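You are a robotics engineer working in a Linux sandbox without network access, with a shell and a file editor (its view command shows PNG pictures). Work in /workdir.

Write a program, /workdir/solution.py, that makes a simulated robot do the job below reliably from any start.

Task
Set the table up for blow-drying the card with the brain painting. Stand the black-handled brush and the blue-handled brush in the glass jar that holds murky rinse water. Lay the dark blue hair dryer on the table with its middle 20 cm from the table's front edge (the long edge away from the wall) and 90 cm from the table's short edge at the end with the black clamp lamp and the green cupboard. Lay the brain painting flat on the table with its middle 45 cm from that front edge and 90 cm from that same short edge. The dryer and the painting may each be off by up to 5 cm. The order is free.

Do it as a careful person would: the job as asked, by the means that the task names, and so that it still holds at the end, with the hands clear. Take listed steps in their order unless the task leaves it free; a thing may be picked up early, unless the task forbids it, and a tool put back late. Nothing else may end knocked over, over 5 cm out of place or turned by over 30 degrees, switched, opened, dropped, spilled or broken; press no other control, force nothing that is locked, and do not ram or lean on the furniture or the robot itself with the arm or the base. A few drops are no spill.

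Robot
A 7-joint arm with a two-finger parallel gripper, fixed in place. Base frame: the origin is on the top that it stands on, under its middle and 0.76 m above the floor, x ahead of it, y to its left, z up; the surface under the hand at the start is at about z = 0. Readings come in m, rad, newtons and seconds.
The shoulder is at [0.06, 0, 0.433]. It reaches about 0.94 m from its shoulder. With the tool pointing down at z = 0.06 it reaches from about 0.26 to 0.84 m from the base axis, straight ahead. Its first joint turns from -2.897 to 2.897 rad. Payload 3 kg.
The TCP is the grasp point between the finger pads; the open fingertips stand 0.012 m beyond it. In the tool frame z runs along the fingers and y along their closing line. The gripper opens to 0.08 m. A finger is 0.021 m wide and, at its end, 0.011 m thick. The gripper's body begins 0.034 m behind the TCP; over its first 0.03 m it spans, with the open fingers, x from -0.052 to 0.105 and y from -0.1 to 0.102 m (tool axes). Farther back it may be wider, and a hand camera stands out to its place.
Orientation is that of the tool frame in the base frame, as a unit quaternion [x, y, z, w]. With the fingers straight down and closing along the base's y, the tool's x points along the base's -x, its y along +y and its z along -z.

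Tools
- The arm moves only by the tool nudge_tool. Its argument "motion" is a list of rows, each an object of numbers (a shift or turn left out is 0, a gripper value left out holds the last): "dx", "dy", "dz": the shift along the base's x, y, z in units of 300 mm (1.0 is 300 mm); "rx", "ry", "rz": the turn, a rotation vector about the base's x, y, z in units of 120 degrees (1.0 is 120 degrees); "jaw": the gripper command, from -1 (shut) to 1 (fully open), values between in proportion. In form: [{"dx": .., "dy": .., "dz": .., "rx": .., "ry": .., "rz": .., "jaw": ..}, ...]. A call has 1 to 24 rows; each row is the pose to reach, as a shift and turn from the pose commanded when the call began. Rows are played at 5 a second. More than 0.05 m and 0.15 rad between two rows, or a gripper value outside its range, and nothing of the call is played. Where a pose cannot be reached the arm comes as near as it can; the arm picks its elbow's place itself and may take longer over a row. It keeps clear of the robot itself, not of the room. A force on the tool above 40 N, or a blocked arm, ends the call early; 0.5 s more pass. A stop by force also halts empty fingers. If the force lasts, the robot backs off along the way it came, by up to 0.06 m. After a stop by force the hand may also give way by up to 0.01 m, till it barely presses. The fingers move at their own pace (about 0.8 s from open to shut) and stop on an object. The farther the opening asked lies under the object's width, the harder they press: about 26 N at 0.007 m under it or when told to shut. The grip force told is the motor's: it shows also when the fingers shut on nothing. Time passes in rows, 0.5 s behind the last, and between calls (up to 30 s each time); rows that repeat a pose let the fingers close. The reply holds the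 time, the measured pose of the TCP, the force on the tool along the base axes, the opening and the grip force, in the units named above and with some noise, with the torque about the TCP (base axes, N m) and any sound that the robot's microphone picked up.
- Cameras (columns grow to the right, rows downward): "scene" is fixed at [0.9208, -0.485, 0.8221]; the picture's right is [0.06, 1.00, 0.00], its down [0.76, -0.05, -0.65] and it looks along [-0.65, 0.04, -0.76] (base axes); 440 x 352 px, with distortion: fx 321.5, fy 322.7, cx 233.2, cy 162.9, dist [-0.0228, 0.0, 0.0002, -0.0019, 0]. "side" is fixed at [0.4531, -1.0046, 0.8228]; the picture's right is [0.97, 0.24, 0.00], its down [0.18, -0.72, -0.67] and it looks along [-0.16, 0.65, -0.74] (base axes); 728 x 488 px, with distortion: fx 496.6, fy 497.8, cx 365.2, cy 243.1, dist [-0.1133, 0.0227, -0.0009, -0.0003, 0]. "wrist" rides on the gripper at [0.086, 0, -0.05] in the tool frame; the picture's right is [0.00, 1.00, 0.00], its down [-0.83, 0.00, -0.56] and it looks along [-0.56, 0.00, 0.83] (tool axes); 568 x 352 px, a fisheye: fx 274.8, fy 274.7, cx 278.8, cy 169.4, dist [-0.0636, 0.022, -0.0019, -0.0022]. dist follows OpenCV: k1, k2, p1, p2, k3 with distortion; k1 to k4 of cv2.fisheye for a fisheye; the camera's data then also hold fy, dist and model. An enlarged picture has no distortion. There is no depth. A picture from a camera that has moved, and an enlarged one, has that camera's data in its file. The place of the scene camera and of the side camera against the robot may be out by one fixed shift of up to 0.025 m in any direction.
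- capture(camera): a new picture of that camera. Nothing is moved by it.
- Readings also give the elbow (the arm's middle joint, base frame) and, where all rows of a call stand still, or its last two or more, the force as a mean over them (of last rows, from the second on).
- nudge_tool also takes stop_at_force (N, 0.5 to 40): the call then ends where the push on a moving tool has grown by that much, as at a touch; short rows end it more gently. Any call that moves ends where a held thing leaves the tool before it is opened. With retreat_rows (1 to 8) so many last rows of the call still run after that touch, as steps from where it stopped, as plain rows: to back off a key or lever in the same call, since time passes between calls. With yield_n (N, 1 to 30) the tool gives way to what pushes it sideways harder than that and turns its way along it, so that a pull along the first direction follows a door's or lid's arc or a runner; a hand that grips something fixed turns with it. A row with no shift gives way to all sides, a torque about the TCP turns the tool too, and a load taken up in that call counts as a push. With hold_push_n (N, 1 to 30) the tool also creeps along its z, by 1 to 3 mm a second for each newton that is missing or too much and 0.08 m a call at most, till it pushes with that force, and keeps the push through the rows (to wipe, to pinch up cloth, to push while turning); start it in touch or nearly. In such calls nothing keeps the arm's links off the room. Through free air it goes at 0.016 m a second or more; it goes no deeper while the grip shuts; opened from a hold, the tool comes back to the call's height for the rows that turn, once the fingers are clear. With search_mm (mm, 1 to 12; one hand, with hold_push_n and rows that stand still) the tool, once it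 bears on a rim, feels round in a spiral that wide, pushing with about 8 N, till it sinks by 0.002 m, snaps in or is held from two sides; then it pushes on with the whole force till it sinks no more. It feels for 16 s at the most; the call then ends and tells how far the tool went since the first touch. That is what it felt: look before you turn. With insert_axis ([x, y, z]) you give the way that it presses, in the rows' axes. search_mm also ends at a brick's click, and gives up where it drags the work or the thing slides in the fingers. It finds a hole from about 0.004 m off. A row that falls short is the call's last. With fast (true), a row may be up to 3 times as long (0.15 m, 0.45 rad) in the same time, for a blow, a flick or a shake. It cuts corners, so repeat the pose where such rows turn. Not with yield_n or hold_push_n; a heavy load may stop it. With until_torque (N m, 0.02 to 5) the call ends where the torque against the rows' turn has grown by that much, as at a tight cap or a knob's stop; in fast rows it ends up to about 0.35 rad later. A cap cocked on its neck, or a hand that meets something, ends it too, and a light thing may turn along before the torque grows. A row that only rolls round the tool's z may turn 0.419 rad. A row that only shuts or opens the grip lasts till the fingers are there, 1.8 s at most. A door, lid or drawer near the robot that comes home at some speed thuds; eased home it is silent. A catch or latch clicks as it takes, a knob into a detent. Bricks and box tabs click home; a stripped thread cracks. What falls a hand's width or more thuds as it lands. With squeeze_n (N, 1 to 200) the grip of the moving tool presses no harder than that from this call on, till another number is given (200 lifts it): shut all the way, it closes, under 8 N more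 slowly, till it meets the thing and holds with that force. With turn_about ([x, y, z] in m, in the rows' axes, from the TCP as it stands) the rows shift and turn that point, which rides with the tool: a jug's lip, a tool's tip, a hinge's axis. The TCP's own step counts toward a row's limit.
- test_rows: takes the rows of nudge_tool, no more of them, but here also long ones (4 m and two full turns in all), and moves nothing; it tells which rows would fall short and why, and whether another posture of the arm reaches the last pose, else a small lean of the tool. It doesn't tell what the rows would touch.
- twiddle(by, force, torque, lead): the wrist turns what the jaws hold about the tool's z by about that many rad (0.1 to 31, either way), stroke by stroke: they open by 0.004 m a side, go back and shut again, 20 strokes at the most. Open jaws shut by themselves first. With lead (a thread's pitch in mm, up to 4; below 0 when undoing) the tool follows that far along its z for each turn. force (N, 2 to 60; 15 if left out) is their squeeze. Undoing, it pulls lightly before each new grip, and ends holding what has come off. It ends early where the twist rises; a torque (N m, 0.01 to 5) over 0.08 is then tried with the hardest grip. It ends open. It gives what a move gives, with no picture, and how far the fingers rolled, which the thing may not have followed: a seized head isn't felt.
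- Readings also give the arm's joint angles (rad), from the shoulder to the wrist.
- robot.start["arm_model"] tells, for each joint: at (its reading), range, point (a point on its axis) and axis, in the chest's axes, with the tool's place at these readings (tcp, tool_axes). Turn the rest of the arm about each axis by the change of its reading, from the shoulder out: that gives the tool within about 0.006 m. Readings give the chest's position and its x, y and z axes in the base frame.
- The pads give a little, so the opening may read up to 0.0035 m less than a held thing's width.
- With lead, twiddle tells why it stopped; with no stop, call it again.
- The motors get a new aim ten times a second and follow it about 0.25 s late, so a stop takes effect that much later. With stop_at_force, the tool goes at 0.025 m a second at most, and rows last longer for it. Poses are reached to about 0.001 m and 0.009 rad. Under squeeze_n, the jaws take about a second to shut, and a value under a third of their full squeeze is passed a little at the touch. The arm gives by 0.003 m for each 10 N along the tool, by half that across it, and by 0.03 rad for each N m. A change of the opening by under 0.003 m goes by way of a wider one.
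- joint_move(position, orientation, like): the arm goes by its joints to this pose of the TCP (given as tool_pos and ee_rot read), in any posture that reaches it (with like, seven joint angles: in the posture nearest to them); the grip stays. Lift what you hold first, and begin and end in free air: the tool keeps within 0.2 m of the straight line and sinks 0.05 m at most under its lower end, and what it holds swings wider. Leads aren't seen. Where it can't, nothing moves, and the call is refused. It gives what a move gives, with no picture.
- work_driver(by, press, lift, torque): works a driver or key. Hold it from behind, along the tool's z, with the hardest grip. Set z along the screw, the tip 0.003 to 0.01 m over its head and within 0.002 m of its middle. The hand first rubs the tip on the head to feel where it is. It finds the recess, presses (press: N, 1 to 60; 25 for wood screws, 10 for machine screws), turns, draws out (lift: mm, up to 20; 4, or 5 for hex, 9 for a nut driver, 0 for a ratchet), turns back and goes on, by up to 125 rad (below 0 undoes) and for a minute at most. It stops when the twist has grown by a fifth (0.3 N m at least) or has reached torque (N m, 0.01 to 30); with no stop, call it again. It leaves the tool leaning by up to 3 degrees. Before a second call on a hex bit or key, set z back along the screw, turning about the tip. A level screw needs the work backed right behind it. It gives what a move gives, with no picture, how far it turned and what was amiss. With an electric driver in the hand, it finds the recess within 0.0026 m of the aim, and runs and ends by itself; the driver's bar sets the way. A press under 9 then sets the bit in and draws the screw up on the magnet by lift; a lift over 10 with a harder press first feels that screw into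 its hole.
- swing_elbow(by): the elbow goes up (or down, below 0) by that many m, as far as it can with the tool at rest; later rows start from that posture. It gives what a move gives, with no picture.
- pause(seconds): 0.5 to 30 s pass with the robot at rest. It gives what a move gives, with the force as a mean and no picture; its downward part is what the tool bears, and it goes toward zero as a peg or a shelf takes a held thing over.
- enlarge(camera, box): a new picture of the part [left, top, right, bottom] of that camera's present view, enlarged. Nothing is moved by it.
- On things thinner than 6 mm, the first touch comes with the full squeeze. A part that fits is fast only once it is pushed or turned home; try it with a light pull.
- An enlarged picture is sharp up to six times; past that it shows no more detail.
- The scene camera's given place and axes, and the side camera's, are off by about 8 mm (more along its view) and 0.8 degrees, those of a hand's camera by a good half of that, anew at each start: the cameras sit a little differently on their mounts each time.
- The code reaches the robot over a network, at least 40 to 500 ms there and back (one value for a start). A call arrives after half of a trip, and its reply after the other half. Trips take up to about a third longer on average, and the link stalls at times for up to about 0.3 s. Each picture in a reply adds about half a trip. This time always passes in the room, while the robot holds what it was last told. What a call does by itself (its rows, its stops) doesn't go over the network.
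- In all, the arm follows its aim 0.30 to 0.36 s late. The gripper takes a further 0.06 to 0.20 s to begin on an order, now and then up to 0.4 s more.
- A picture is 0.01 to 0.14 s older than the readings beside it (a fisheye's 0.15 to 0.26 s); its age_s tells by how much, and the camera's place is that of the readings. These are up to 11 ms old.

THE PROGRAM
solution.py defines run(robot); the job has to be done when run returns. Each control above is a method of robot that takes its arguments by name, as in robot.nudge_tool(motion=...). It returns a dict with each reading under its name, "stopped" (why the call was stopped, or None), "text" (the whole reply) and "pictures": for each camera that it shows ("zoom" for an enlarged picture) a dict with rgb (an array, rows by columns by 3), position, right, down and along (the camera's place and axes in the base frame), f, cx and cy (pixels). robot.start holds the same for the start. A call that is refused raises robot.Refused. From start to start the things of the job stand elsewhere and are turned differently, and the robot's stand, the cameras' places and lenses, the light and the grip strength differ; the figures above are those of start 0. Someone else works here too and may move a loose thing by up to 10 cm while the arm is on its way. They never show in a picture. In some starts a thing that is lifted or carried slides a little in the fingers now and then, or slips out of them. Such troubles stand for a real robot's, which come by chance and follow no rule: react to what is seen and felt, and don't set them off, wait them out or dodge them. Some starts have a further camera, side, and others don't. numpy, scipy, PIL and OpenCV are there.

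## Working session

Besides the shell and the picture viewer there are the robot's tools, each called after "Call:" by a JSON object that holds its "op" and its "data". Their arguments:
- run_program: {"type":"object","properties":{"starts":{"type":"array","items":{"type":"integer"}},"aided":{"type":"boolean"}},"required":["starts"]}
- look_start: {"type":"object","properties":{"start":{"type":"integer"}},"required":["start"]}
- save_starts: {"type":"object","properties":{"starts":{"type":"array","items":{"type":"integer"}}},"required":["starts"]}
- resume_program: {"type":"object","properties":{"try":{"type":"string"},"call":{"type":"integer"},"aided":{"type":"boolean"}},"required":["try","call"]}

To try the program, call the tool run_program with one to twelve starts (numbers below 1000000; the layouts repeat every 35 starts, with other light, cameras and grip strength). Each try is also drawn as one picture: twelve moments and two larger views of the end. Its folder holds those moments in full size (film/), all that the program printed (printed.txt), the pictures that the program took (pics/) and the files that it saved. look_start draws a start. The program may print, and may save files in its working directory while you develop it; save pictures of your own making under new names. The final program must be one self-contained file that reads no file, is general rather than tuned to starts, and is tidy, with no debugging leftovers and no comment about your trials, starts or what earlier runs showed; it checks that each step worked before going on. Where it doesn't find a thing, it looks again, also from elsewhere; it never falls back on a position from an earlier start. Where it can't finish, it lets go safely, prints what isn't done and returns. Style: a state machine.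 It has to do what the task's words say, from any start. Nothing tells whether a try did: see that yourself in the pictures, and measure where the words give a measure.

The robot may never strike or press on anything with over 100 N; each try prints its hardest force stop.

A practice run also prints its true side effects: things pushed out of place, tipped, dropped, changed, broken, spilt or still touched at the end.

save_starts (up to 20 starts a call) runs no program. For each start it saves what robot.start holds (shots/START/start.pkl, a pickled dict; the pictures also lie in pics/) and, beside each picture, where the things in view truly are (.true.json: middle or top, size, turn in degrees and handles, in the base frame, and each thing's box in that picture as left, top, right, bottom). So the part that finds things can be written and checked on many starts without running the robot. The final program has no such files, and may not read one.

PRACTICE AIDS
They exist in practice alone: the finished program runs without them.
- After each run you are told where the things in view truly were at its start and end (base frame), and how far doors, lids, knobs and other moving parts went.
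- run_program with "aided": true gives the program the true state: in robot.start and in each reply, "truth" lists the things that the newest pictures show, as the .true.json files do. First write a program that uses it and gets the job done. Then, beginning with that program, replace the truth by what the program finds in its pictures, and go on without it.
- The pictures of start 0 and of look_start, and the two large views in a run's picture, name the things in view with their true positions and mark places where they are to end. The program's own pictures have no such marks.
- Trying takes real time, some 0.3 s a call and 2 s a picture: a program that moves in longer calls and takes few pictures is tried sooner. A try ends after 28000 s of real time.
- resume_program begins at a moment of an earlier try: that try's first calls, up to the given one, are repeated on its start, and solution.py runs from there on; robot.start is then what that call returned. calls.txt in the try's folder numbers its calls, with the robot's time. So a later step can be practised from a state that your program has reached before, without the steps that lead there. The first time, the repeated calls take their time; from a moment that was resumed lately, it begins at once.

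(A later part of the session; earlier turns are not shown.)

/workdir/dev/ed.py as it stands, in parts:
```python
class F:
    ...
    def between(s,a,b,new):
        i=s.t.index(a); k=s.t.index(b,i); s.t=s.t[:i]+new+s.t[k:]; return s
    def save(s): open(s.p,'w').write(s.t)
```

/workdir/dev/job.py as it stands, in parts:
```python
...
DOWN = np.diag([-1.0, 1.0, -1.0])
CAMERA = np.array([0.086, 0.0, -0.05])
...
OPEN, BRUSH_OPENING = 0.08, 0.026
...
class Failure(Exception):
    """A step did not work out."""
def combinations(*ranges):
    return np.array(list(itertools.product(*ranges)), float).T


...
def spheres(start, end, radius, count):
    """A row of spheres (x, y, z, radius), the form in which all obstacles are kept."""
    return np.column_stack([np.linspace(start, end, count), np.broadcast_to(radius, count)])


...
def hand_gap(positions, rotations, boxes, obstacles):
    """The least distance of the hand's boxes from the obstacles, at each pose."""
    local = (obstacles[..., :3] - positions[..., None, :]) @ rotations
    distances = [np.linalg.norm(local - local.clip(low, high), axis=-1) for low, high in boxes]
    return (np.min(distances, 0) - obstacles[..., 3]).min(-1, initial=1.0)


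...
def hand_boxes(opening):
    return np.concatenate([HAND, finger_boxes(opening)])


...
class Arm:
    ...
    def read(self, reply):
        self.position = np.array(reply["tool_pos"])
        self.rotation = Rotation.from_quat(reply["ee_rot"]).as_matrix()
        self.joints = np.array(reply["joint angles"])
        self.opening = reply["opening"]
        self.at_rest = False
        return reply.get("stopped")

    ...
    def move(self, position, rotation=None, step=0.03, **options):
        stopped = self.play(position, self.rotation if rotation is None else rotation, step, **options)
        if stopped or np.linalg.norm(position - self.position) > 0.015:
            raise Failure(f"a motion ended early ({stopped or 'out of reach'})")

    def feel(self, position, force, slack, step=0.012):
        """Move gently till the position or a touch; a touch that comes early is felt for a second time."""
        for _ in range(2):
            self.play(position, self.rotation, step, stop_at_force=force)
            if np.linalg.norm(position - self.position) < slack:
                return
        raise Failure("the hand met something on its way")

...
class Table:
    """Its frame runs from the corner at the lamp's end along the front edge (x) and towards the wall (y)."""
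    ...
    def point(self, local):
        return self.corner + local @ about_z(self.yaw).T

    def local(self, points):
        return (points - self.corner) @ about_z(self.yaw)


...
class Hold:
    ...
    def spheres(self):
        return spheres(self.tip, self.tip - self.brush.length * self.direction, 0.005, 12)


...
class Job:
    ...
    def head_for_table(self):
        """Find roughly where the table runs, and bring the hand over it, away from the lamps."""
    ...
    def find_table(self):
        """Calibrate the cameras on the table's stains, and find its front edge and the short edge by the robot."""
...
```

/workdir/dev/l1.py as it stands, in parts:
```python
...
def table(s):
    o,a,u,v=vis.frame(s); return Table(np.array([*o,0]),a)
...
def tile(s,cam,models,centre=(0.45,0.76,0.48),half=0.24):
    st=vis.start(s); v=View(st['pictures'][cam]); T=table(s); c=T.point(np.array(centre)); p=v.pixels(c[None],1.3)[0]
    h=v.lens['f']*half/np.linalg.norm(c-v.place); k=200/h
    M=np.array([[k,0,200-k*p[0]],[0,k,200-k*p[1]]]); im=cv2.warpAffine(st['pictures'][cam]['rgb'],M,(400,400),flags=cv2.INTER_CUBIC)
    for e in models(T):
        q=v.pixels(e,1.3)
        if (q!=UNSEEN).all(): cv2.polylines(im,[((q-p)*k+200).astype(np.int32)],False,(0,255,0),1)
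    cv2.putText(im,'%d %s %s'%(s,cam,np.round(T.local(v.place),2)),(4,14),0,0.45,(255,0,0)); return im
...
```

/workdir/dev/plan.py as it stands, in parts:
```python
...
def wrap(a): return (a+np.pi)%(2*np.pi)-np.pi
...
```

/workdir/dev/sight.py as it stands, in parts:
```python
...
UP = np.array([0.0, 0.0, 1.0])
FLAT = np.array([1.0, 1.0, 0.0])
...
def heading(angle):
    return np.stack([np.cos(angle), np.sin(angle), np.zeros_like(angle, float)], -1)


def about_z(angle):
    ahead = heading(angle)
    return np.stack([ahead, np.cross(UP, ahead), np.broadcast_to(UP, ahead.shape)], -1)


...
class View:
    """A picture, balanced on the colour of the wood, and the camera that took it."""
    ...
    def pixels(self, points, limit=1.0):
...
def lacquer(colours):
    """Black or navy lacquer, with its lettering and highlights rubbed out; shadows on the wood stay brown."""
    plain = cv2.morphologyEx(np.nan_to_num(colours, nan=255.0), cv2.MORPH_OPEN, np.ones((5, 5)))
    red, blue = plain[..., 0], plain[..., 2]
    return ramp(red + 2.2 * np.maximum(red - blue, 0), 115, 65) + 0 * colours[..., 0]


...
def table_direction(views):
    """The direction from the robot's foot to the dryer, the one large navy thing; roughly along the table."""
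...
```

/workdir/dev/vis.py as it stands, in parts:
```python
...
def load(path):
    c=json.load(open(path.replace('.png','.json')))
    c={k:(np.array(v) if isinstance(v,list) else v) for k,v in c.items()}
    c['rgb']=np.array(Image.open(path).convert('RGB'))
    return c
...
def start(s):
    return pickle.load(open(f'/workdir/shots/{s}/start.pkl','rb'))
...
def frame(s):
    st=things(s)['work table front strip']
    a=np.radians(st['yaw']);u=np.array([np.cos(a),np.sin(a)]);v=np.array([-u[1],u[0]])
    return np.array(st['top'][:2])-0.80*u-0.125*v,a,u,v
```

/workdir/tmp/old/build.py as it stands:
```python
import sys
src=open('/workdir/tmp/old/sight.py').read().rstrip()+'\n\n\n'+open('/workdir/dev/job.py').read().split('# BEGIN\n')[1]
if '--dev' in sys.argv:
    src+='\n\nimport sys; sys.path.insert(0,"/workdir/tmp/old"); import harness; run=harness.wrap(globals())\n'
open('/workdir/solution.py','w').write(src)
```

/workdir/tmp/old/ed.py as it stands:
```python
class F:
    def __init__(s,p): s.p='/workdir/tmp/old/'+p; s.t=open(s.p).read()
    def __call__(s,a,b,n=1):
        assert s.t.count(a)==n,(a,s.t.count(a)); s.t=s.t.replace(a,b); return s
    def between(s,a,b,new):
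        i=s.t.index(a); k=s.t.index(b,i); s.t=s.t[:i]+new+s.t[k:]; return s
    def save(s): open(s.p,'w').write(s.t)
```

```bash
cd /workdir; cat dev/l1.py; cat dev/f1.py; cat dev/g1.py; cat dev/ed.py; cat dev/lg.sh; cat dev/calls.py; cat runs/040_start409/printed.txt; head -30 runs/040_start409/calls.txt | cut -c1-220
```

```text
import vis,os,sys
from job import *
from PIL import Image
def table(s):
    o,a,u,v=vis.frame(s); return Table(np.array([*o,0]),a)
def box(T,lo,hi):
    c=combinations(*zip(lo,hi)).T
    return [T.point(np.linspace(a,b,12)) for a,b in itertools.combinations(c,2) if (a!=b).sum()==1]
def tile(s,cam,models,centre=(0.45,0.76,0.48),half=0.24):
    st=vis.start(s); v=View(st['pictures'][cam]); T=table(s); c=T.point(np.array(centre)); p=v.pixels(c[None],1.3)[0]
    h=v.lens['f']*half/np.linalg.norm(c-v.place); k=200/h
    M=np.array([[k,0,200-k*p[0]],[0,k,200-k*p[1]]]); im=cv2.warpAffine(st['pictures'][cam]['rgb'],M,(400,400),flags=cv2.INTER_CUBIC)
    for e in models(T):
        q=v.pixels(e,1.3)
        if (q!=UNSEEN).all(): cv2.polylines(im,[((q-p)*k+200).astype(np.int32)],False,(0,255,0),1)
    cv2.putText(im,'%d %s %s'%(s,cam,np.round(T.local(v.place),2)),(4,14),0,0.45,(255,0,0)); return im
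def models(T): return box(T,(0.415,0.645,0.413),(0.565,0.725,0.431))+box(T,(0.893,0.738,0.433),(1.043,0.818,0.451))
if __name__=='__main__':
    R=[]
    for s in sorted(int(x) for x in os.listdir('/workdir/shots')):
        st=vis.start(s)
        for cam in ('scene','side'):
            if cam not in st['pictures']: continue
            v=View(st['pictures'][cam]); p=v.pixels(table(s).point(np.array([[0.49,0.685,0.42],[0.45,0.8,0.6]]))); H,W=v.rgb.shape[:2]
            R.append((min(p[0,0],p[0,1],W-p[0,0],H-p[0,1])/v.lens['f']+0.5*min(p[1,0],p[1,1],W-p[1,0],H-p[1,1])/v.lens['f'],s,cam))
    R=sorted(R)[::-1][:12]; print(R)
    ims=[tile(s,c,models) for _,s,c in R]
    Image.fromarray(np.vstack([np.hstack(ims[i:i+4]) for i in (0,4,8)])).save('/workdir/tmp/a.png')
# opening steps on saved starts: direction, jar in the scene view, clearance from lamps in FIND_TABLE
import pickle,sys,json,glob,types
from job import *
import vis
rows=[]
for s in sorted(int(p.split('/')[-1]) for p in glob.glob('../shots/*')):
    if s%2!=int(sys.argv[1]): continue
    st=pickle.load(open(f'../shots/{s}/start.pkl','rb')); alt=s%35 in(2,16,19,21,26)
    yaw=np.radians(45 if alt else -45); head=np.array([-0.102, 0.301, 0.422] if alt else [0.442,-0.039,0.422])
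    T=Table(head*FLAT-about_z(yaw)@[0.49,0.685,0],yaw); th=vis.things(s%35)
    d=table_direction([View(st['pictures'][c]) for c in('scene','wrist')]); dry=np.array(th['hair dryer']['centre'])
    v=View(st['pictures']['scene']); px=v.pixels(np.array([th['rinse water jar']['centre']]))[0]; H,W=v.rgb.shape[:2]
    border=min(px[0],px[1],W-px[0],H-px[1])/v.lens['f']*np.linalg.norm(v.place-th['rinse water jar']['centre'])
    if d is None: print(s,'NO DIRECTION'); continue
    K=Kinematics(st); arm=Arm(types.SimpleNamespace(start=st)); P=Planner(K,arm,Scene())
    ob=np.vstack([spheres(*T.point(np.array([(x-0.05,y+dy,z),(x+0.05,y+dy,z)])),0.012,6) for dy in(-0.033,0,0.035) for x,y,z in((0.49,0.685,0.422),(0.968,0.778,0.442))]+[spheres(*T.point([(0.2,*r),(1.4,*r)]),0.1,16) for r in WALL_SIDE[:2]])
    cl=lambda J:np.minimum(hand_gap(*K.forward(J)[:2],hand_boxes(OPEN),ob),gap(K.limbs(J),ob))
    c0=cl(arm.joints[None])[0]; first=c0
    if wrap(np.arctan2(*arm.position[1::-1])-d)>np.radians(-10):
        goal=np.linalg.norm(arm.position*FLAT)*heading(d-np.radians(10))+arm.position[2]*UP; J=[arm.joints]
        for p in np.linspace(arm.position,goal,15)[1:]: J.append(K.solve(p[None],arm.rotation[None],J[-1][None],8)[0][0])
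        first=cl(np.array(J)).min(); arm.joints=J[-1]
    later=1; n=0
    for x,y,a in TABLE_VIEWS:
        p=P.viewpoint(about_z(d)@[x,y,0],0.45,d+np.radians([a,a-15,a+15]),0.0)
        if p:
            n+=1; way=[arm.joints,*P.route(p.joints,NOTHING),p.joints]
            later=min(later,*(cl(np.linspace(a_,b_,8)).min() for a_,b_ in zip(way,way[1:]))); arm.joints=p.joints
    e=np.degrees(wrap(d-np.arctan2(dry[1],dry[0]))); rows.append((e,np.degrees(wrap(d-yaw)),border,c0,first,later,n))
    if abs(e)>10 or border<0.08 or first<min(c0-0.003,0.04) or later<0.05 or n<5: print(s,np.round(rows[-1],3))
print(len(rows),np.round(np.percentile(rows,[0,50,100],axis=0),3))
import sys,glob,json,numpy as np
sys.path.insert(0,'/workdir/dev')
from sight import *
from PIL import Image
def view(f):
    d=json.load(open(f[:-4]+'.json')); d['rgb']=np.array(Image.open(f).convert('RGB'))
    for k in('position','right','down','along'): d[k]=np.array(d[k])
    return View(d)
if __name__=='__main__':
  for run in sys.argv[1:]:
    print(run); last=None
    for f in sorted(glob.glob('/workdir/runs/%s/pics/*_wrist.png'%run)+glob.glob('/workdir/runs/%s/pics/*_zoom.png'%run)):
        n=int(f.split('/')[-1][:3])
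        if n<30 or n>290: continue
        v=view(f)
        if v.place[2]>0.6: continue
        hit=v.place-v.axes[2]*v.place[2]/v.axes[2,2]
        r=find_brush([v],(hit,0.0,0.2,0.2),BRUSHES[1])
        if r and r.score>0.5:
            p=np.append(r.place[:2]-0.033*heading(r.yaw)[:2],np.degrees(r.yaw))
            print('  ',n,f[-8:-4],'h%.2f'%v.place[2],np.round(p,3),'%.2f'%r.score)
class F:
    def __init__(s,p): s.p='/workdir/dev/'+p; s.t=open(s.p).read()
    def __call__(s,a,b,n=1):
        assert s.t.count(a)==n,(a,s.t.count(a)); s.t=s.t.replace(a,b); return s
    def between(s,a,b,new):
        i=s.t.index(a); k=s.t.index(b,i); s.t=s.t[:i]+new+s.t[k:]; return s
    def save(s): open(s.p,'w').write(s.t)
#!/bin/bash
# lg.sh run from to : compact log
awk -v a=${2:-0} -v b=${3:-9999} '{n=substr($0,2,3)+0; if(n>=a&&n<=b) print}' /workdir/runs/$1/log.txt | grep -v "CHOOSE\|grip 1.00\|grip -0.35\|find_edge" | sed -e 's/ [0-9.]*s$//' -e 's/the force on the tool //' -e 's/-handled brush//' -e 's/  */ /g' -e 's/find_//' -e 's/score //' | cut -c1-170
import sys,pickle,numpy as np
d=pickle.load(open(sys.argv[1]+'/rec.pkl','rb')); prev=0
for i,c in enumerate(d['calls'],1):
    r=c.get('rep',{}); 
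    if int(sys.argv[2])<=i<=int(sys.argv[3]):
        kw={k:(len(v) if k=='motion' else v) for k,v in c['kw'].items() if k not in('position','orientation','like')}
        print(i,c['name'][:7],kw,'dt %.1f'%(r.get('clock',prev)-prev),r.get('tool_pos',''),r.get('force',''),r.get('opening',''),(r.get('stopped') or c.get('refused') or '')[:60], r.get('joint angles','') if len(sys.argv)>4 else '')
    prev=r.get('clock',prev)
FIND_TABLE: a motion ended early (stopped in row 4: the force on the tool passed its limit at 40 N (the readings are from after the stop); the commanded pose is now the measured one)
FIND_TABLE: a motion ended early (the force on the tool passed its limit at 40 N (the readings are from after the stop); the commanded pose is now the measured one)
GRASP_BRUSH: a motion ended early (stopped in row 9: the held thing left the tool; the commanded pose is now the measured one)
Done.
1 1.4 s nudge_tool
2 3.1 s nudge_tool
3 4.7 s nudge_tool
4 6.1 s joint_move
5 7.8 s nudge_tool
6 9.3 s nudge_tool
7 11.9 s joint_move
8 14.3 s joint_move
9 15.7 s pause
10 16.1 s capture
11 18.6 s joint_move
12 20.9 s joint_move
13 22.2 s pause
14 22.6 s capture
15 25.1 s joint_move
16 27.3 s joint_move
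17 28.8 s joint_move
18 30.2 s pause
19 30.5 s capture
20 33.0 s joint_move
21 34.4 s pause
22 34.7 s capture
23 36.8 s joint_move
24 38.2 s pause
25 38.5 s capture
26 43.5 s joint_move
27 44.9 s pause
28 45.2 s capture
29 47.7 s joint_move
30 49.1 s joint_move
```

View /workdir/tmp/a.png

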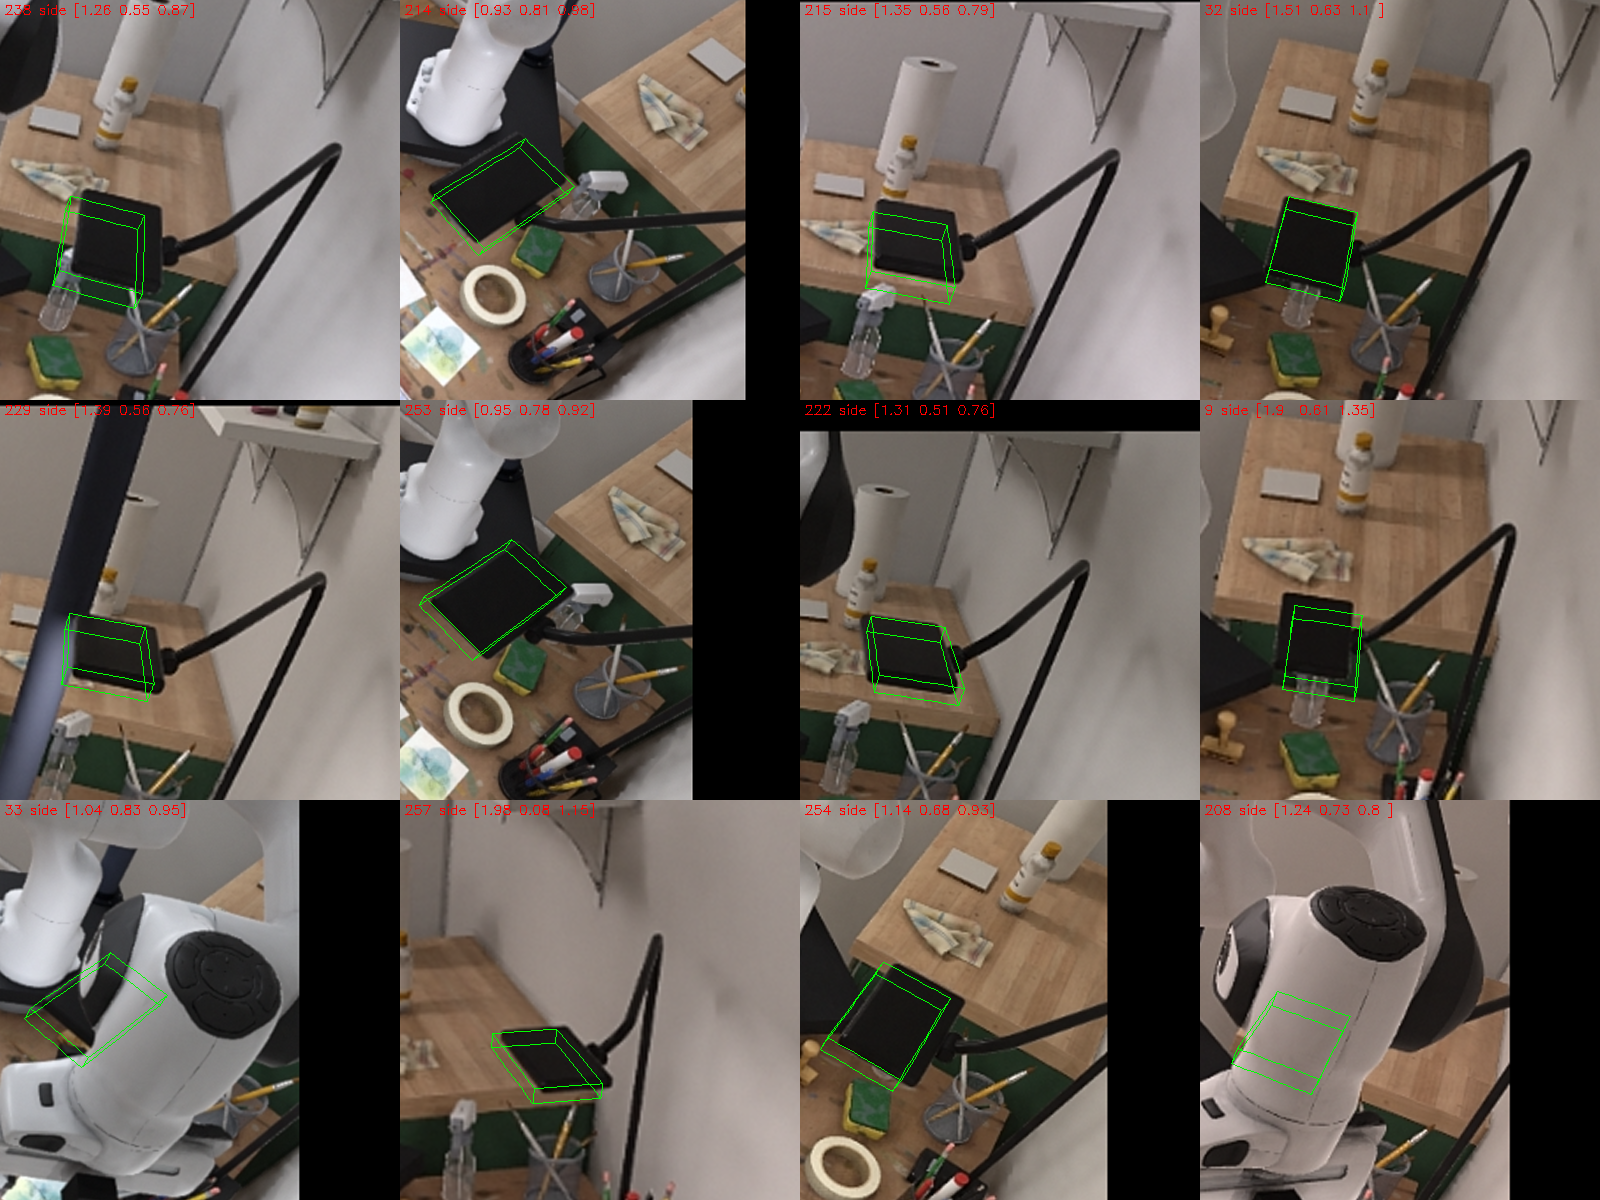

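```bash
cd /workdir/dev; cat > l2.py <<'E'
import pickle,sys,json,glob,types
from job import *
import vis
rows=[]
for s in sorted(int(p.split('/')[-1]) for p in glob.glob('../shots/*')):
    st=pickle.load(open(f'../shots/{s}/start.pkl','rb')); alt=s%35 in(2,16,19,21,26)
    o,a,u,v=vis.frame(s); T=Table(np.array([*o,0]),a)
    p=np.array(st['tool_pos']); az=np.degrees(wrap(np.arctan2(p[1],p[0])-a))
    d=table_direction([View(st['pictures'][c]) for c in('scene','wrist')])
    w=st['pictures']['wrist']['rgb']; 
    rows.append((s,alt,az,np.hypot(*p[:2]),p[2],*T.local(p)[:2],np.degrees(wrap(d-a)),(w.max(-1)<45).mean(),*T.local(np.zeros(3))[:2]))
rows=np.array(rows); np.set_printoptions(suppress=True,linewidth=200,precision=3)
print(rows[np.argsort(-rows[:,2])][:32]); print(np.percentile(rows,[0,5,50,95,100],axis=0))
np.save('/workdir/tmp/starts.npy',rows)
E
python3 l2.py
```

```text
[[409.      0.     38.324   0.552   0.404   0.583   0.743   3.4     0.77    0.15    0.4  ]
 [255.      0.     38.125   0.672   0.342   0.679   0.815   7.535   0.099   0.15    0.4  ]
 [ 20.      0.     36.87    0.672   0.383   0.688   0.803  -6.582   0.058   0.15    0.4  ]
 [250.      0.     35.661   0.672   0.397   0.696   0.792   1.181   0.098   0.15    0.4  ]
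 [ 18.      0.     35.463   0.672   0.351   0.697   0.79    7.792   0.102   0.15    0.4  ]
 [ 33.      0.     35.4     0.672   0.396   0.698   0.789   0.735   0.091   0.15    0.4  ]
 [259.      0.     34.117   0.672   0.368   0.706   0.777  -1.219   0.114   0.15    0.4  ]
 [201.      1.     33.904   0.467   0.321   0.737   0.66   -4.764   0.104   0.35    0.4  ]
 [ 17.      0.     32.635   0.672   0.394   0.716   0.762  -4.226   0.07    0.15    0.4  ]
 [ 21.      1.     32.073   0.457   0.369   0.737   0.643  17.281   0.169   0.35    0.4  ]
 [248.      0.     29.158   0.672   0.357   0.737   0.727  -1.384   0.087   0.15    0.4  ]
 [ 38.      0.     28.242   0.56    0.401   0.643   0.665  -2.726   0.105   0.15    0.4  ]
 [ 31.      0.     27.924   0.672   0.353   0.744   0.715   7.804   0.088   0.15    0.4  ]
 [208.      0.     27.18    0.672   0.354   0.748   0.707   2.095   0.08    0.15    0.4  ]
 [ 28.      0.     25.516   0.672   0.397   0.757   0.689  -0.32    0.087   0.15    0.4  ]
 [224.      0.     25.322   0.672   0.374   0.757   0.687  -2.463   0.105   0.15    0.4  ]
 [ 36.      0.     23.727   0.56    0.354   0.662   0.625   0.374   0.123   0.15    0.4  ]
 [251.      0.     22.305   0.56    0.349   0.668   0.613   6.953   0.118   0.15    0.4  ]
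 [218.      0.     21.705   0.56    0.364   0.67    0.607  -1.054   0.098   0.15    0.4  ]
 [243.      0.     20.559   0.56    0.35    0.674   0.597  -1.432   0.119   0.15    0.4  ]
 [226.      1.     18.734   0.402   0.356   0.73    0.529  -8.259   0.092   0.35    0.4  ]
 [252.      0.     18.187   0.495   0.419   0.621   0.555  -6.911   0.115   0.15    0.4  ]
 [217.      0.     17.025   0.485   0.423   0.614   0.542  -7.804   0.111   0.15    0.4  ]
 [  2.      1.     15.015   0.403   0.319   0.738   0.504  11.094   0.128   0.35    0.4  ]
 [  1.      0.     14.19    0.485   0.425   0.621   0.519  -0.37    0.127   0.15    0.4  ]
 [  8.      0.     13.888   0.485   0.353   0.621   0.517  -0.716   0.12    0.15    0.4  ]
 [ 13.      0.     13.439   0.487   0.387   0.624   0.513   1.45    0.133   0.15    0.4  ]
 [200.      0.     13.361   0.479   0.404   0.616   0.511  -2.317   0.098   0.15    0.4  ]
 [  7.      0.     13.232   0.485   0.365   0.623   0.511  -7.727   0.101   0.15    0.4  ]
 [230.      0.     13.132   0.397   0.389   0.537   0.49   -5.849   0.091   0.15    0.4  ]
 [ 12.      0.     12.701   0.432   0.355   0.572   0.495   8.871   0.145   0.15    0.4  ]
 [205.      0.     12.068   0.484   0.339   0.623   0.501   4.347   0.12    0.15    0.4  ]]
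[[  0.      0.    -52.814   0.377   0.318   0.411  -0.043  -8.259   0.058   0.15    0.4  ]
 [  5.2     0.    -48.31    0.39    0.325   0.476   0.022  -6.684   0.073   0.15    0.4  ]
 [212.      0.    -10.939   0.485   0.369   0.617   0.322   0.95    0.104   0.15    0.4  ]
 [258.8     1.     35.144   0.672   0.423   0.758   0.774  11.267   0.129   0.35    0.4  ]
 [411.      1.     38.324   0.672   0.425   0.84    0.815  17.281   0.77    0.35    0.4  ]]
```

```bash
cd /workdir/dev; cat > l3.py <<'E'
import vis
from l1 import *
def tri(obs):
    def res(X):
        r=[]
        for s,q in obs.items():
            st=vis.start(s); v=V[s]; T=TT[s]; c=T.point(np.array((0.45,0.76,0.48))); p=v.pixels(c[None],1.3)[0]
            h=v.lens['f']*0.24/np.linalg.norm(c-v.place); k=200/h
            r+=list((v.pixels(T.point(X)[None],1.3)[0].astype(float)-p)*k+200-q)
        return r
    V={s:View(vis.start(s)['pictures']['side']) for s in obs}; TT={s:table(s) for s in obs}
    f=least_squares(res,np.array([0.45,0.85,0.6]),diff_step=1e-2); print(f.x.round(3),f.fun.round())
tri({238:(335,150),215:(312,155),32:(324,155),229:(320,178),222:(283,167),9:(310,128),257:(255,138)})
tri({238:(170,250),215:(170,248),32:(160,250),229:(170,260),222:(163,248),9:(168,235),257:(195,255),214:(135,220),253:(137,233),254:(155,248)})
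E
python3 l3.py
```

```text
[0.272 0.901 0.484] [-14.   4.  -2.   7.   5.  -7.  -7.  -9.  13.  -6.   9.  10.  -2.  -2.]
[0.496 0.739 0.44 ] [ -8.   2.  -1.   3.   7.  -2.  -2. -10.  10.   4.   6.  14.  -1.  -6.
   6.   4.   0.  -6. -11.  -6.]
```

```bash
cd /workdir/dev; cat > l4.py <<'E'
import pickle,sys,types
from job import *
rng=np.random.default_rng(0)
def boxpts(lo,hi,n):
    g=combinations(*[np.linspace(a,b,k) for a,b,k in zip(lo,hi,n)]).T; return np.column_stack([g,np.zeros(len(g))])
L=np.vstack([boxpts((0.415,0.645,0.413),(0.568,0.728,0.434),(16,9,2)),boxpts((0.893,0.738,0.433),(1.043,0.818,0.451),(16,9,2)),spheres((0.49,0.735,0.43),(0.27,0.9,0.485),0.008,20),
  spheres((0.968,0.825,0.45),(1.1,0.95,0.5),0.008,20),spheres((0.2,0.88,0.1),(1.4,0.88,0.1),0.08,30),spheres((0.2,1.07,0.4),(1.4,1.07,0.4),0.1,30)])
def setup(alt):
    yaw=np.radians(45 if alt else -45); T=Table(-about_z(yaw)@[0.35 if alt else 0.15,0.4,0],yaw)
    return T,np.column_stack([T.point(L[:,:3]),L[:,3]])
def cl(P,ob): return hand_gap(P,np.tile(DOWN,(len(P),1,1)),hand_boxes(OPEN),ob)
def poly(*pts): return np.vstack([np.linspace(a,b,25) for a,b in zip(pts,pts[1:])])
def chord(p,d,dark):
    r=np.hypot(*p[:2]); return poly(p,r*heading(d-np.radians(10))+p[2]*UP)
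def arc(p,d,dark):
    r=np.hypot(*p[:2]); a=np.arctan2(p[1],p[0]); return r*heading(np.linspace(a,d-np.radians(10),50))+p[2]*UP
def back(dx,dz,then):
    def f(p,d,dark):
        q=p+dark*np.array([dx,0,dz]); return np.vstack([poly(p,q),then(q,d,dark)])
    return f
def tang(n,out=0):
    def f(p,d,dark):
        a=np.arctan2(p[1],p[0]); q=p+n*heading(a-np.pi/2+out); r=np.hypot(*p[:2])
        return poly(p,q,r*heading(d-np.radians(10))+p[2]*UP)
    return f
def along(n,off):
    def f(p,d,dark):
        q=p+n*heading(d+np.radians(off)); r=np.hypot(*p[:2])
        return poly(p,q,r*heading(d-np.radians(10))+p[2]*UP)
    return f
pol=dict(chord=chord,arc=arc,b5=back(0.05,0,chord),b5arc=back(0.05,0,arc),b8=back(0.08,0,chord),up=back(0,0.08,chord),bu=back(0.05,0.05,chord),bu8=back(0.08,0.04,chord),t10=tang(0.1),t15=tang(0.15),to=tang(0.12,0.25),a45=along(0.12,-45),a30=along(0.12,-30))
for alt in (0,1):
    T,ob=setup(alt); R=[]
    print('409',cl(np.array([[0.548,-0.064,0.404]]),ob))
    while len(R)<600:
        r,az,z=rng.uniform((0.38,10,0.318),(0.68,40,0.425)); p=r*heading(T.yaw+np.radians(az))+z*UP
        c0=cl(p[None],ob)[0]; loc=T.local(p)
        if c0<0.004 or (alt and r>0.5): continue
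        cam=T.local(p+DOWN@CAMERA); look=about_z(-T.yaw)@DOWN@[-0.56,0,0.83]
        rays=look+rng.uniform(-0.7,0.7,(200,3)); hit=cam+rays*((0.43-cam[2])/rays[:,2])[:,None]
        dark=cam[2]>0.43 and ((hit[:,0]>0.415)&(hit[:,0]<0.565)&(hit[:,1]>0.645)&(hit[:,1]<0.725)&(rays[:,2]<0)).mean()>0.3
        d=T.yaw+np.radians(rng.uniform(-8,17 if alt else 9))
        R.append([c0,r,az,z,dark]+[cl(f(p,d,dark),ob).min() for f in pol.values()])
    R=np.array(R); print('dark',R[:,4].mean())
    for k,n in enumerate(pol):
        c=R[:,5+k]; bad=c<np.minimum(R[:,0]*0.7,0.015)
        print('%-6s hit %.3f close %.3f'%(n,(c<0.003).mean(),bad.mean()), np.round(R[c<0.003][:3,:5],3).tolist())
E
python3 l4.py
```

```text
409 [0.00403092]
dark 0.02666666666666667
chord  hit 0.035 close 0.053 [[0.009, 0.56, 38.881, 0.401, 1.0], [0.012, 0.577, 39.479, 0.395, 1.0], [0.006, 0.572, 35.08, 0.32, 0.0]]
arc    hit 0.018 close 0.035 [[0.009, 0.56, 38.881, 0.401, 1.0], [0.006, 0.572, 35.08, 0.32, 0.0], [0.011, 0.57, 36.762, 0.394, 1.0]]
b5     hit 0.015 close 0.035 [[0.006, 0.572, 35.08, 0.32, 0.0], [0.005, 0.517, 38.997, 0.419, 1.0], [0.006, 0.578, 37.685, 0.32, 0.0]]
b5arc  hit 0.005 close 0.012 [[0.006, 0.572, 35.08, 0.32, 0.0], [0.006, 0.578, 37.685, 0.32, 0.0], [0.006, 0.57, 37.022, 0.32, 0.0]]
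b8     hit 0.012 close 0.027 [[0.006, 0.572, 35.08, 0.32, 0.0], [0.006, 0.578, 37.685, 0.32, 0.0], [0.006, 0.584, 36.427, 0.318, 0.0]]
up     hit 0.012 close 0.027 [[0.006, 0.572, 35.08, 0.32, 0.0], [0.006, 0.578, 37.685, 0.32, 0.0], [0.006, 0.584, 36.427, 0.318, 0.0]]
bu     hit 0.012 close 0.027 [[0.006, 0.572, 35.08, 0.32, 0.0], [0.006, 0.578, 37.685, 0.32, 0.0], [0.006, 0.584, 36.427, 0.318, 0.0]]
bu8    hit 0.012 close 0.027 [[0.006, 0.572, 35.08, 0.32, 0.0], [0.006, 0.578, 37.685, 0.32, 0.0], [0.006, 0.584, 36.427, 0.318, 0.0]]
t10    hit 0.015 close 0.028 [[0.009, 0.56, 38.881, 0.401, 1.0], [0.006, 0.572, 35.08, 0.32, 0.0], [0.014, 0.565, 38.405, 0.399, 1.0]]
t15    hit 0.013 close 0.020 [[0.009, 0.56, 38.881, 0.401, 1.0], [0.006, 0.572, 35.08, 0.32, 0.0], [0.014, 0.565, 38.405, 0.399, 1.0]]
to     hit 0.005 close 0.005 [[0.005, 0.517, 38.997, 0.419, 1.0], [0.015, 0.524, 38.094, 0.417, 1.0], [0.02, 0.534, 38.666, 0.424, 1.0]]
a45    hit 0.005 close 0.007 [[0.005, 0.517, 38.997, 0.419, 1.0], [0.015, 0.524, 38.094, 0.417, 1.0], [0.02, 0.534, 38.666, 0.424, 1.0]]
a30    hit 0.003 close 0.005 [[0.005, 0.517, 38.997, 0.419, 1.0], [0.015, 0.524, 38.094, 0.417, 1.0]]
409 [0.5915853]
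dark 0.0
chord  hit 0.000 close 0.000 []
arc    hit 0.000 close 0.000 []
b5     hit 0.000 close 0.000 []
b5arc  hit 0.000 close 0.000 []
b8     hit 0.000 close 0.000 []
up     hit 0.000 close 0.000 []
bu     hit 0.000 close 0.000 []
bu8    hit 0.000 close 0.000 []
t10    hit 0.000 close 0.000 []
t15    hit 0.000 close 0.000 []
to     hit 0.000 close 0.008 []
a45    hit 0.002 close 0.010 [[0.055, 0.499, 37.144, 0.365, 0.0]]
a30    hit 0.023 close 0.052 [[0.061, 0.489, 36.749, 0.37, 0.0], [0.052, 0.497, 36.255, 0.373, 0.0], [0.064, 0.491, 37.717, 0.358, 0.0]]
```

```bash
cd /workdir/dev; python3 - <<'E'
import re
s=open('l4.py').read()
s=s.replace("pol=dict(chord=chord,","pol=dict(chord=chord,f1=back(0,0.06,along(0.1,-50)),f2=back(0,0.06,along(0.12,-50)),f3=back(0,0.06,along(0.1,-45)),f4=back(0,0.06,along(0.08,-45)),f5=back(0,0.06,tang(0.1,0.25)))\nold=dict(")
s=s.replace("len(R)<600","len(R)<1500")
open('l4.py','w').write(s)
E
python3 l4.py; cat build.py; wc -l harness.py; for s in 406 411 399 388; do echo == $s; cat ../runs/040_start$s/printed.txt | cut -c1-200; done
```

```text
409 [0.00403092]
dark 0.023333333333333334
chord  hit 0.031 close 0.047 [[0.009, 0.56, 38.881, 0.401, 1.0], [0.012, 0.577, 39.479, 0.395, 1.0], [0.006, 0.572, 35.08, 0.32, 0.0]]
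f1     hit 0.001 close 0.003 [[0.006, 0.578, 37.685, 0.32, 0.0]]
f2     hit 0.001 close 0.002 [[0.006, 0.578, 37.685, 0.32, 0.0]]
f3     hit 0.000 close 0.000 []
f4     hit 0.000 close 0.000 []
f5     hit 0.000 close 0.000 []
409 [0.5915853]
dark 0.0
chord  hit 0.000 close 0.000 []
f1     hit 0.000 close 0.001 []
f2     hit 0.000 close 0.002 []
f3     hit 0.001 close 0.003 [[0.071, 0.496, 39.674, 0.375, 0.0]]
f4     hit 0.000 close 0.002 []
f5     hit 0.000 close 0.004 []
import sys
src=open('/workdir/dev/sight.py').read().rstrip()+'\n\n\n'+open('/workdir/dev/job.py').read().split('# BEGIN\n')[1]
if '--dev' in sys.argv:
    src+='\n\nimport sys; sys.path.insert(0,"/workdir/dev"); import harness; run=harness.wrap(globals())\n'
open('/workdir/solution.py','w').write(src)
112 harness.py
== 406
GRASP_BRUSH: the hand met something on its way
Done.
== 411
AIM_BRUSH: the blue-handled brush cannot be lined up with the jar
Done.
== 399
GRASP_BRUSH: a thing is no longer where it was seen
GRASP_BRUSH: a thing is no longer where it was seen
Done.
== 388
FETCH_BRUSH: the hand met something on its way
FETCH_BRUSH: the hand met something on its way
FETCH_BRUSH: the hand met something on its way
Done.
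```

```bash
cd /workdir/dev; python3 - <<'E'
from ed import F
F('job.py').between('    def head_for_table(self):','    def find_table(self):','''    def head_for_table(self):
        """Find roughly where the table runs, and bring the hand over it, away from the lamps."""
        arm = self.arm
        fixed, wrist = (View(self.robot.start["pictures"][camera]) for camera in ("scene", "wrist"))
        just_over_lamp = lacquer(wrist.rgb).mean() > 0.35
        if just_over_lamp:
            arm.feel(arm.position + 0.06 * UP, 4, 0.01)
        self.direction = table_direction([fixed, wrist])
        if self.direction is None:
            arm.move(arm.position, about_z(np.radians(50)) @ arm.rotation)
            self.direction = table_direction([fixed, self.eyes.wrist()])
        if self.direction is None:
            raise Failure("the hair dryer is not in sight")
        radius = np.linalg.norm(arm.position * FLAT)
        if wrap(np.arctan2(*arm.position[1::-1]) - self.direction) > np.radians(-10):
            arm.feel(arm.position + 0.08 * heading(self.direction - np.radians(45)), 4, 0.01)
            arm.move(radius * heading(self.direction - np.radians(10)) + arm.position[2] * UP)

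''').save()
E
python3 - <<'E'
import pickle,glob
from job import *
r=[]
for p in glob.glob('../shots/*/start.pkl'):
    st=pickle.load(open(p,'rb')); r.append((round(float(lacquer(View(st['pictures']['wrist']).rgb).mean()),2),p.split('/')[2]))
print(sorted(r)[::-1][:8])
E
cd ..; python3 dev/build.py --dev; cat dev/harness.py
```

```text
[(0.79, '409'), (0.19, '21'), (0.19, '2'), (0.18, '201'), (0.17, '38'), (0.17, '36'), (0.17, '12'), (0.16, '8')]
"""development only: records replies, logs states and truth"""
import pickle, time, numpy as np, cv2, traceback
class Rec:
    def __init__(s,robot):
        s._r=robot; s.start=robot.start; s.Refused=robot.Refused; s.calls=[]; s.tag=''; s.truth={}; s.clock=0; s.notes=[]; s.pics={}
        s.note(robot.start)
    def note(s,rep):
        for t in rep.get('truth') or []: s.truth[t['name']]=t
        s.clock=rep.get('clock',s.clock)
    def __getattr__(s,name):
        f=getattr(s._r,name)
        def call(**kw):
            try: rep=f(**kw)
            except s.Refused as e:
                s.calls.append(dict(name=name,kw=kw,refused=str(e),tag=s.tag)); raise
            s.note(rep); r=dict(rep)
            r['pictures']={k:dict(p,rgb=cv2.imencode('.png',p['rgb'])[1]) for k,p in (rep.get('pictures') or {}).items()}
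            for k,p in (rep.get('pictures') or {}).items(): s.pics[id(p)]=(len(s.calls),k,p)
            s.calls.append(dict(name=name,kw=kw,rep=r,tag=s.tag))
            if rep.get('stopped'): s.log('   stop:',rep['stopped'][11:62],rep.get('tool_pos'),rep.get('force'))
            if name=='nudge_tool' and 'jaw' in kw['motion'][0]: s.log('   grip %.2f -> %.4f'%(kw['motion'][0]['jaw'],rep['opening']))
            return rep
        return call
    def log(s,*a): print('[%3d %5.0f]'%(len(s.calls),s.clock),*a,file=s.file,flush=True)
class Replay:
    class Refused(Exception): pass
    class End(BaseException): pass
        d=pickle.load(open(path,'rb')); s.start=d['start']; s._calls=d['calls']; s.i=0
    def __getattr__(s,name):
        def call(**kw):
            if s.i>=len(s._calls) or s._calls[s.i]['name']!=name: raise s.End(s.i,name)
            c=s._calls[s.i]; s.i+=1
            if 'refused' in c: raise s.Refused(c['refused'])
            return decode(c['rep'])
        return call
def decode(rep):
    return dict(rep,pictures={k:dict(p,rgb=cv2.imdecode(p['rgb'],1)) for k,p in rep['pictures'].items()})
def wrap(G,logname='log.txt',save=True):
    inner=G['run']
    def run(robot):
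        np.set_printoptions(precision=3,suppress=True,linewidth=170)
        rec=Rec(robot); rec.file=open(logname,'w'); jobs=[]; t0=time.time()
        fits=[]; bf=G['best_fit']
        def best_fit(*a):
            r=bf(*a); fits.append(r[1]); return r
        G['best_fit']=best_fit
        names={'blue-handled brush':'round brush','black-handled brush':'flat brush'}
        def hook(name):
            f=G[name]
            def g(views,area,*a,**k):
                fits.clear(); t=time.time(); r=f(views,area,*a,**k); err=''; a=(*a,*k.values())
                T=rec.truth; hd=G['heading']
                plain=lambda x:x.name if hasattr(x,'blue') else x
                rec.notes.append(dict(name=name,tag=rec.tag,call=len(rec.calls),area=area,args=[plain(x) for x in a],truth=dict(T),hand=(jobs[0].arm.position,jobs[0].arm.rotation),held=jobs[0].hold is not None,
                    views=[(rec.pics[id(v.lens)][:2],v.place,v.axes,cv2.imencode('.png',np.isnan(v.rgb[...,0]).astype('u1'))[1]) for v in views if id(v.lens) in rec.pics]))
                if r is not None and name in('find_jar','find_card'):
                    t_=T.get({'find_jar':'rinse water jar','find_card':'brain painting'}[name])
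                    if t_: err=(r.place-t_['centre'])[:2]*1000
                if r is not None and name=='find_dryer' and 'hair dryer' in T:
                    t_=T['hair dryer']; err=np.append((r.place+G['about_z'](r.yaw)@[0,-0.071*r.side,0]-t_['centre'])[:2]*1000,np.degrees(G['wrap'](r.yaw-np.radians(t_['yaw']))))
                if r is not None and name=='find_brush' and names[a[0].name] in T and jobs[0].hold is None:
                    b=a[0]; t_=T[names[b.name]]; err=np.append((r.place+(b.tip+b.butt)/2*hd(r.yaw)-t_['centre'])[:2]*1000,np.degrees(G['wrap'](r.yaw-np.radians(t_['yaw']))))
                if r is not None and name=='find_standing' and names[a[0].name] in T:
                    err=((r[0]+r[1])/2-T[names[a[0].name]]['centre'])*1000
                if not isinstance(err,str): err='err '+str(np.round(err).astype(int))
                rec.log('  ',name,a[0].name[:5] if a and hasattr(a[0],'name') else '',len(views),'score %.2f'%max(fits,default=0),'NONE' if r is None else '',err,'%.1fs'%(time.time()-t))
                return r
            G[name]=g
        for n in('find_jar','find_card','find_dryer','find_brush','find_standing','find_edge'): hook(n)
        Job=G['Job']; step=Job.step
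        def logged(job,state):
            if not jobs: jobs.append(job)
            rec.tag=state.name; rec.log(state.name,job.brush.name if 'BRUSH' in state.name else '',job.path.choice if job.path is not None and state.name[:4] in('GRAS','SLID','FETC') else '')
            r=step(job,state)
            if state.name=='FIND_TABLE' and job.scene.table and 'work table front strip' in rec.truth:
                st=rec.truth['work table front strip']; y=np.radians(st['yaw']); R=G['about_z'](y)
                rec.log('   table err',np.round((job.scene.table.point(np.array([.9,.3,0]))-(st['top']+R@[.1,.175,0]))@R*1000)[:2],'yaw %.2f'%np.degrees(job.scene.table.yaw-y))
            return r
        Job.step=logged
        fh=G['find_held']
        def find_held(view,*args):
            job=jobs[0]; h=job.hold; a=job.arm
            rec.notes.append(dict(name='hold',call=len(rec.calls),truth=dict(rec.truth),hand=(a.position,a.rotation),hold=(h.brush.name,h.tip,h.direction),jar=job.scene.jar.place,views=[(rec.pics[id(view.lens)][:2],view.place,view.axes,None)]))
            fits.clear(); r=fh(view,*args); t=rec.truth.get(names[h.brush.name])
            rec.log('   find_held score %.2f'%max(fits),None if r is None else 'swing %.0f slide %.0f'%(np.degrees(r[0]),1000*(r[1]-h.ahead)),'true-believed',None if not t else np.round(((t['centre']-a.position)@a.rotation-h.tip+h.brush.length/2*h.direction)*1000),'open %.4f'%a.opening)
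            return r
        G['find_held']=find_held
        pr=print
        def both(*a,**k): pr(*a,**k); rec.log('PRINT',*a)
        G['print']=both
        try: inner(rec)
        except Exception:
            rec.log(traceback.format_exc()); raise
        finally:
            rec.log('END real %.0fs'%(time.time()-t0))
            if save: pickle.dump(dict(start=rec.start,calls=rec.calls,notes=rec.notes),open('rec.pkl','wb'))
    return run

def dataset(pattern,name):
    """yields (run, note, views)"""
    import glob,sight
    for f in sorted(glob.glob('/workdir/runs/'+pattern+'/rec.pkl')):
        d=pickle.load(open(f,'rb'))
        for n in d.get('notes',[]):
            if n['name']!=name: continue
            vs=[]
            for (i,k),place,axes,mask in n['views']:
                v=sight.View(decode(d['calls'][i]['rep'])['pictures'][k]); v.place,v.axes=place,axes
                if mask is not None: v.rgb[cv2.imdecode(mask,0)>0]=np.nan
                vs.append(v)
            yield f.split('/')[-2],n,vs
```

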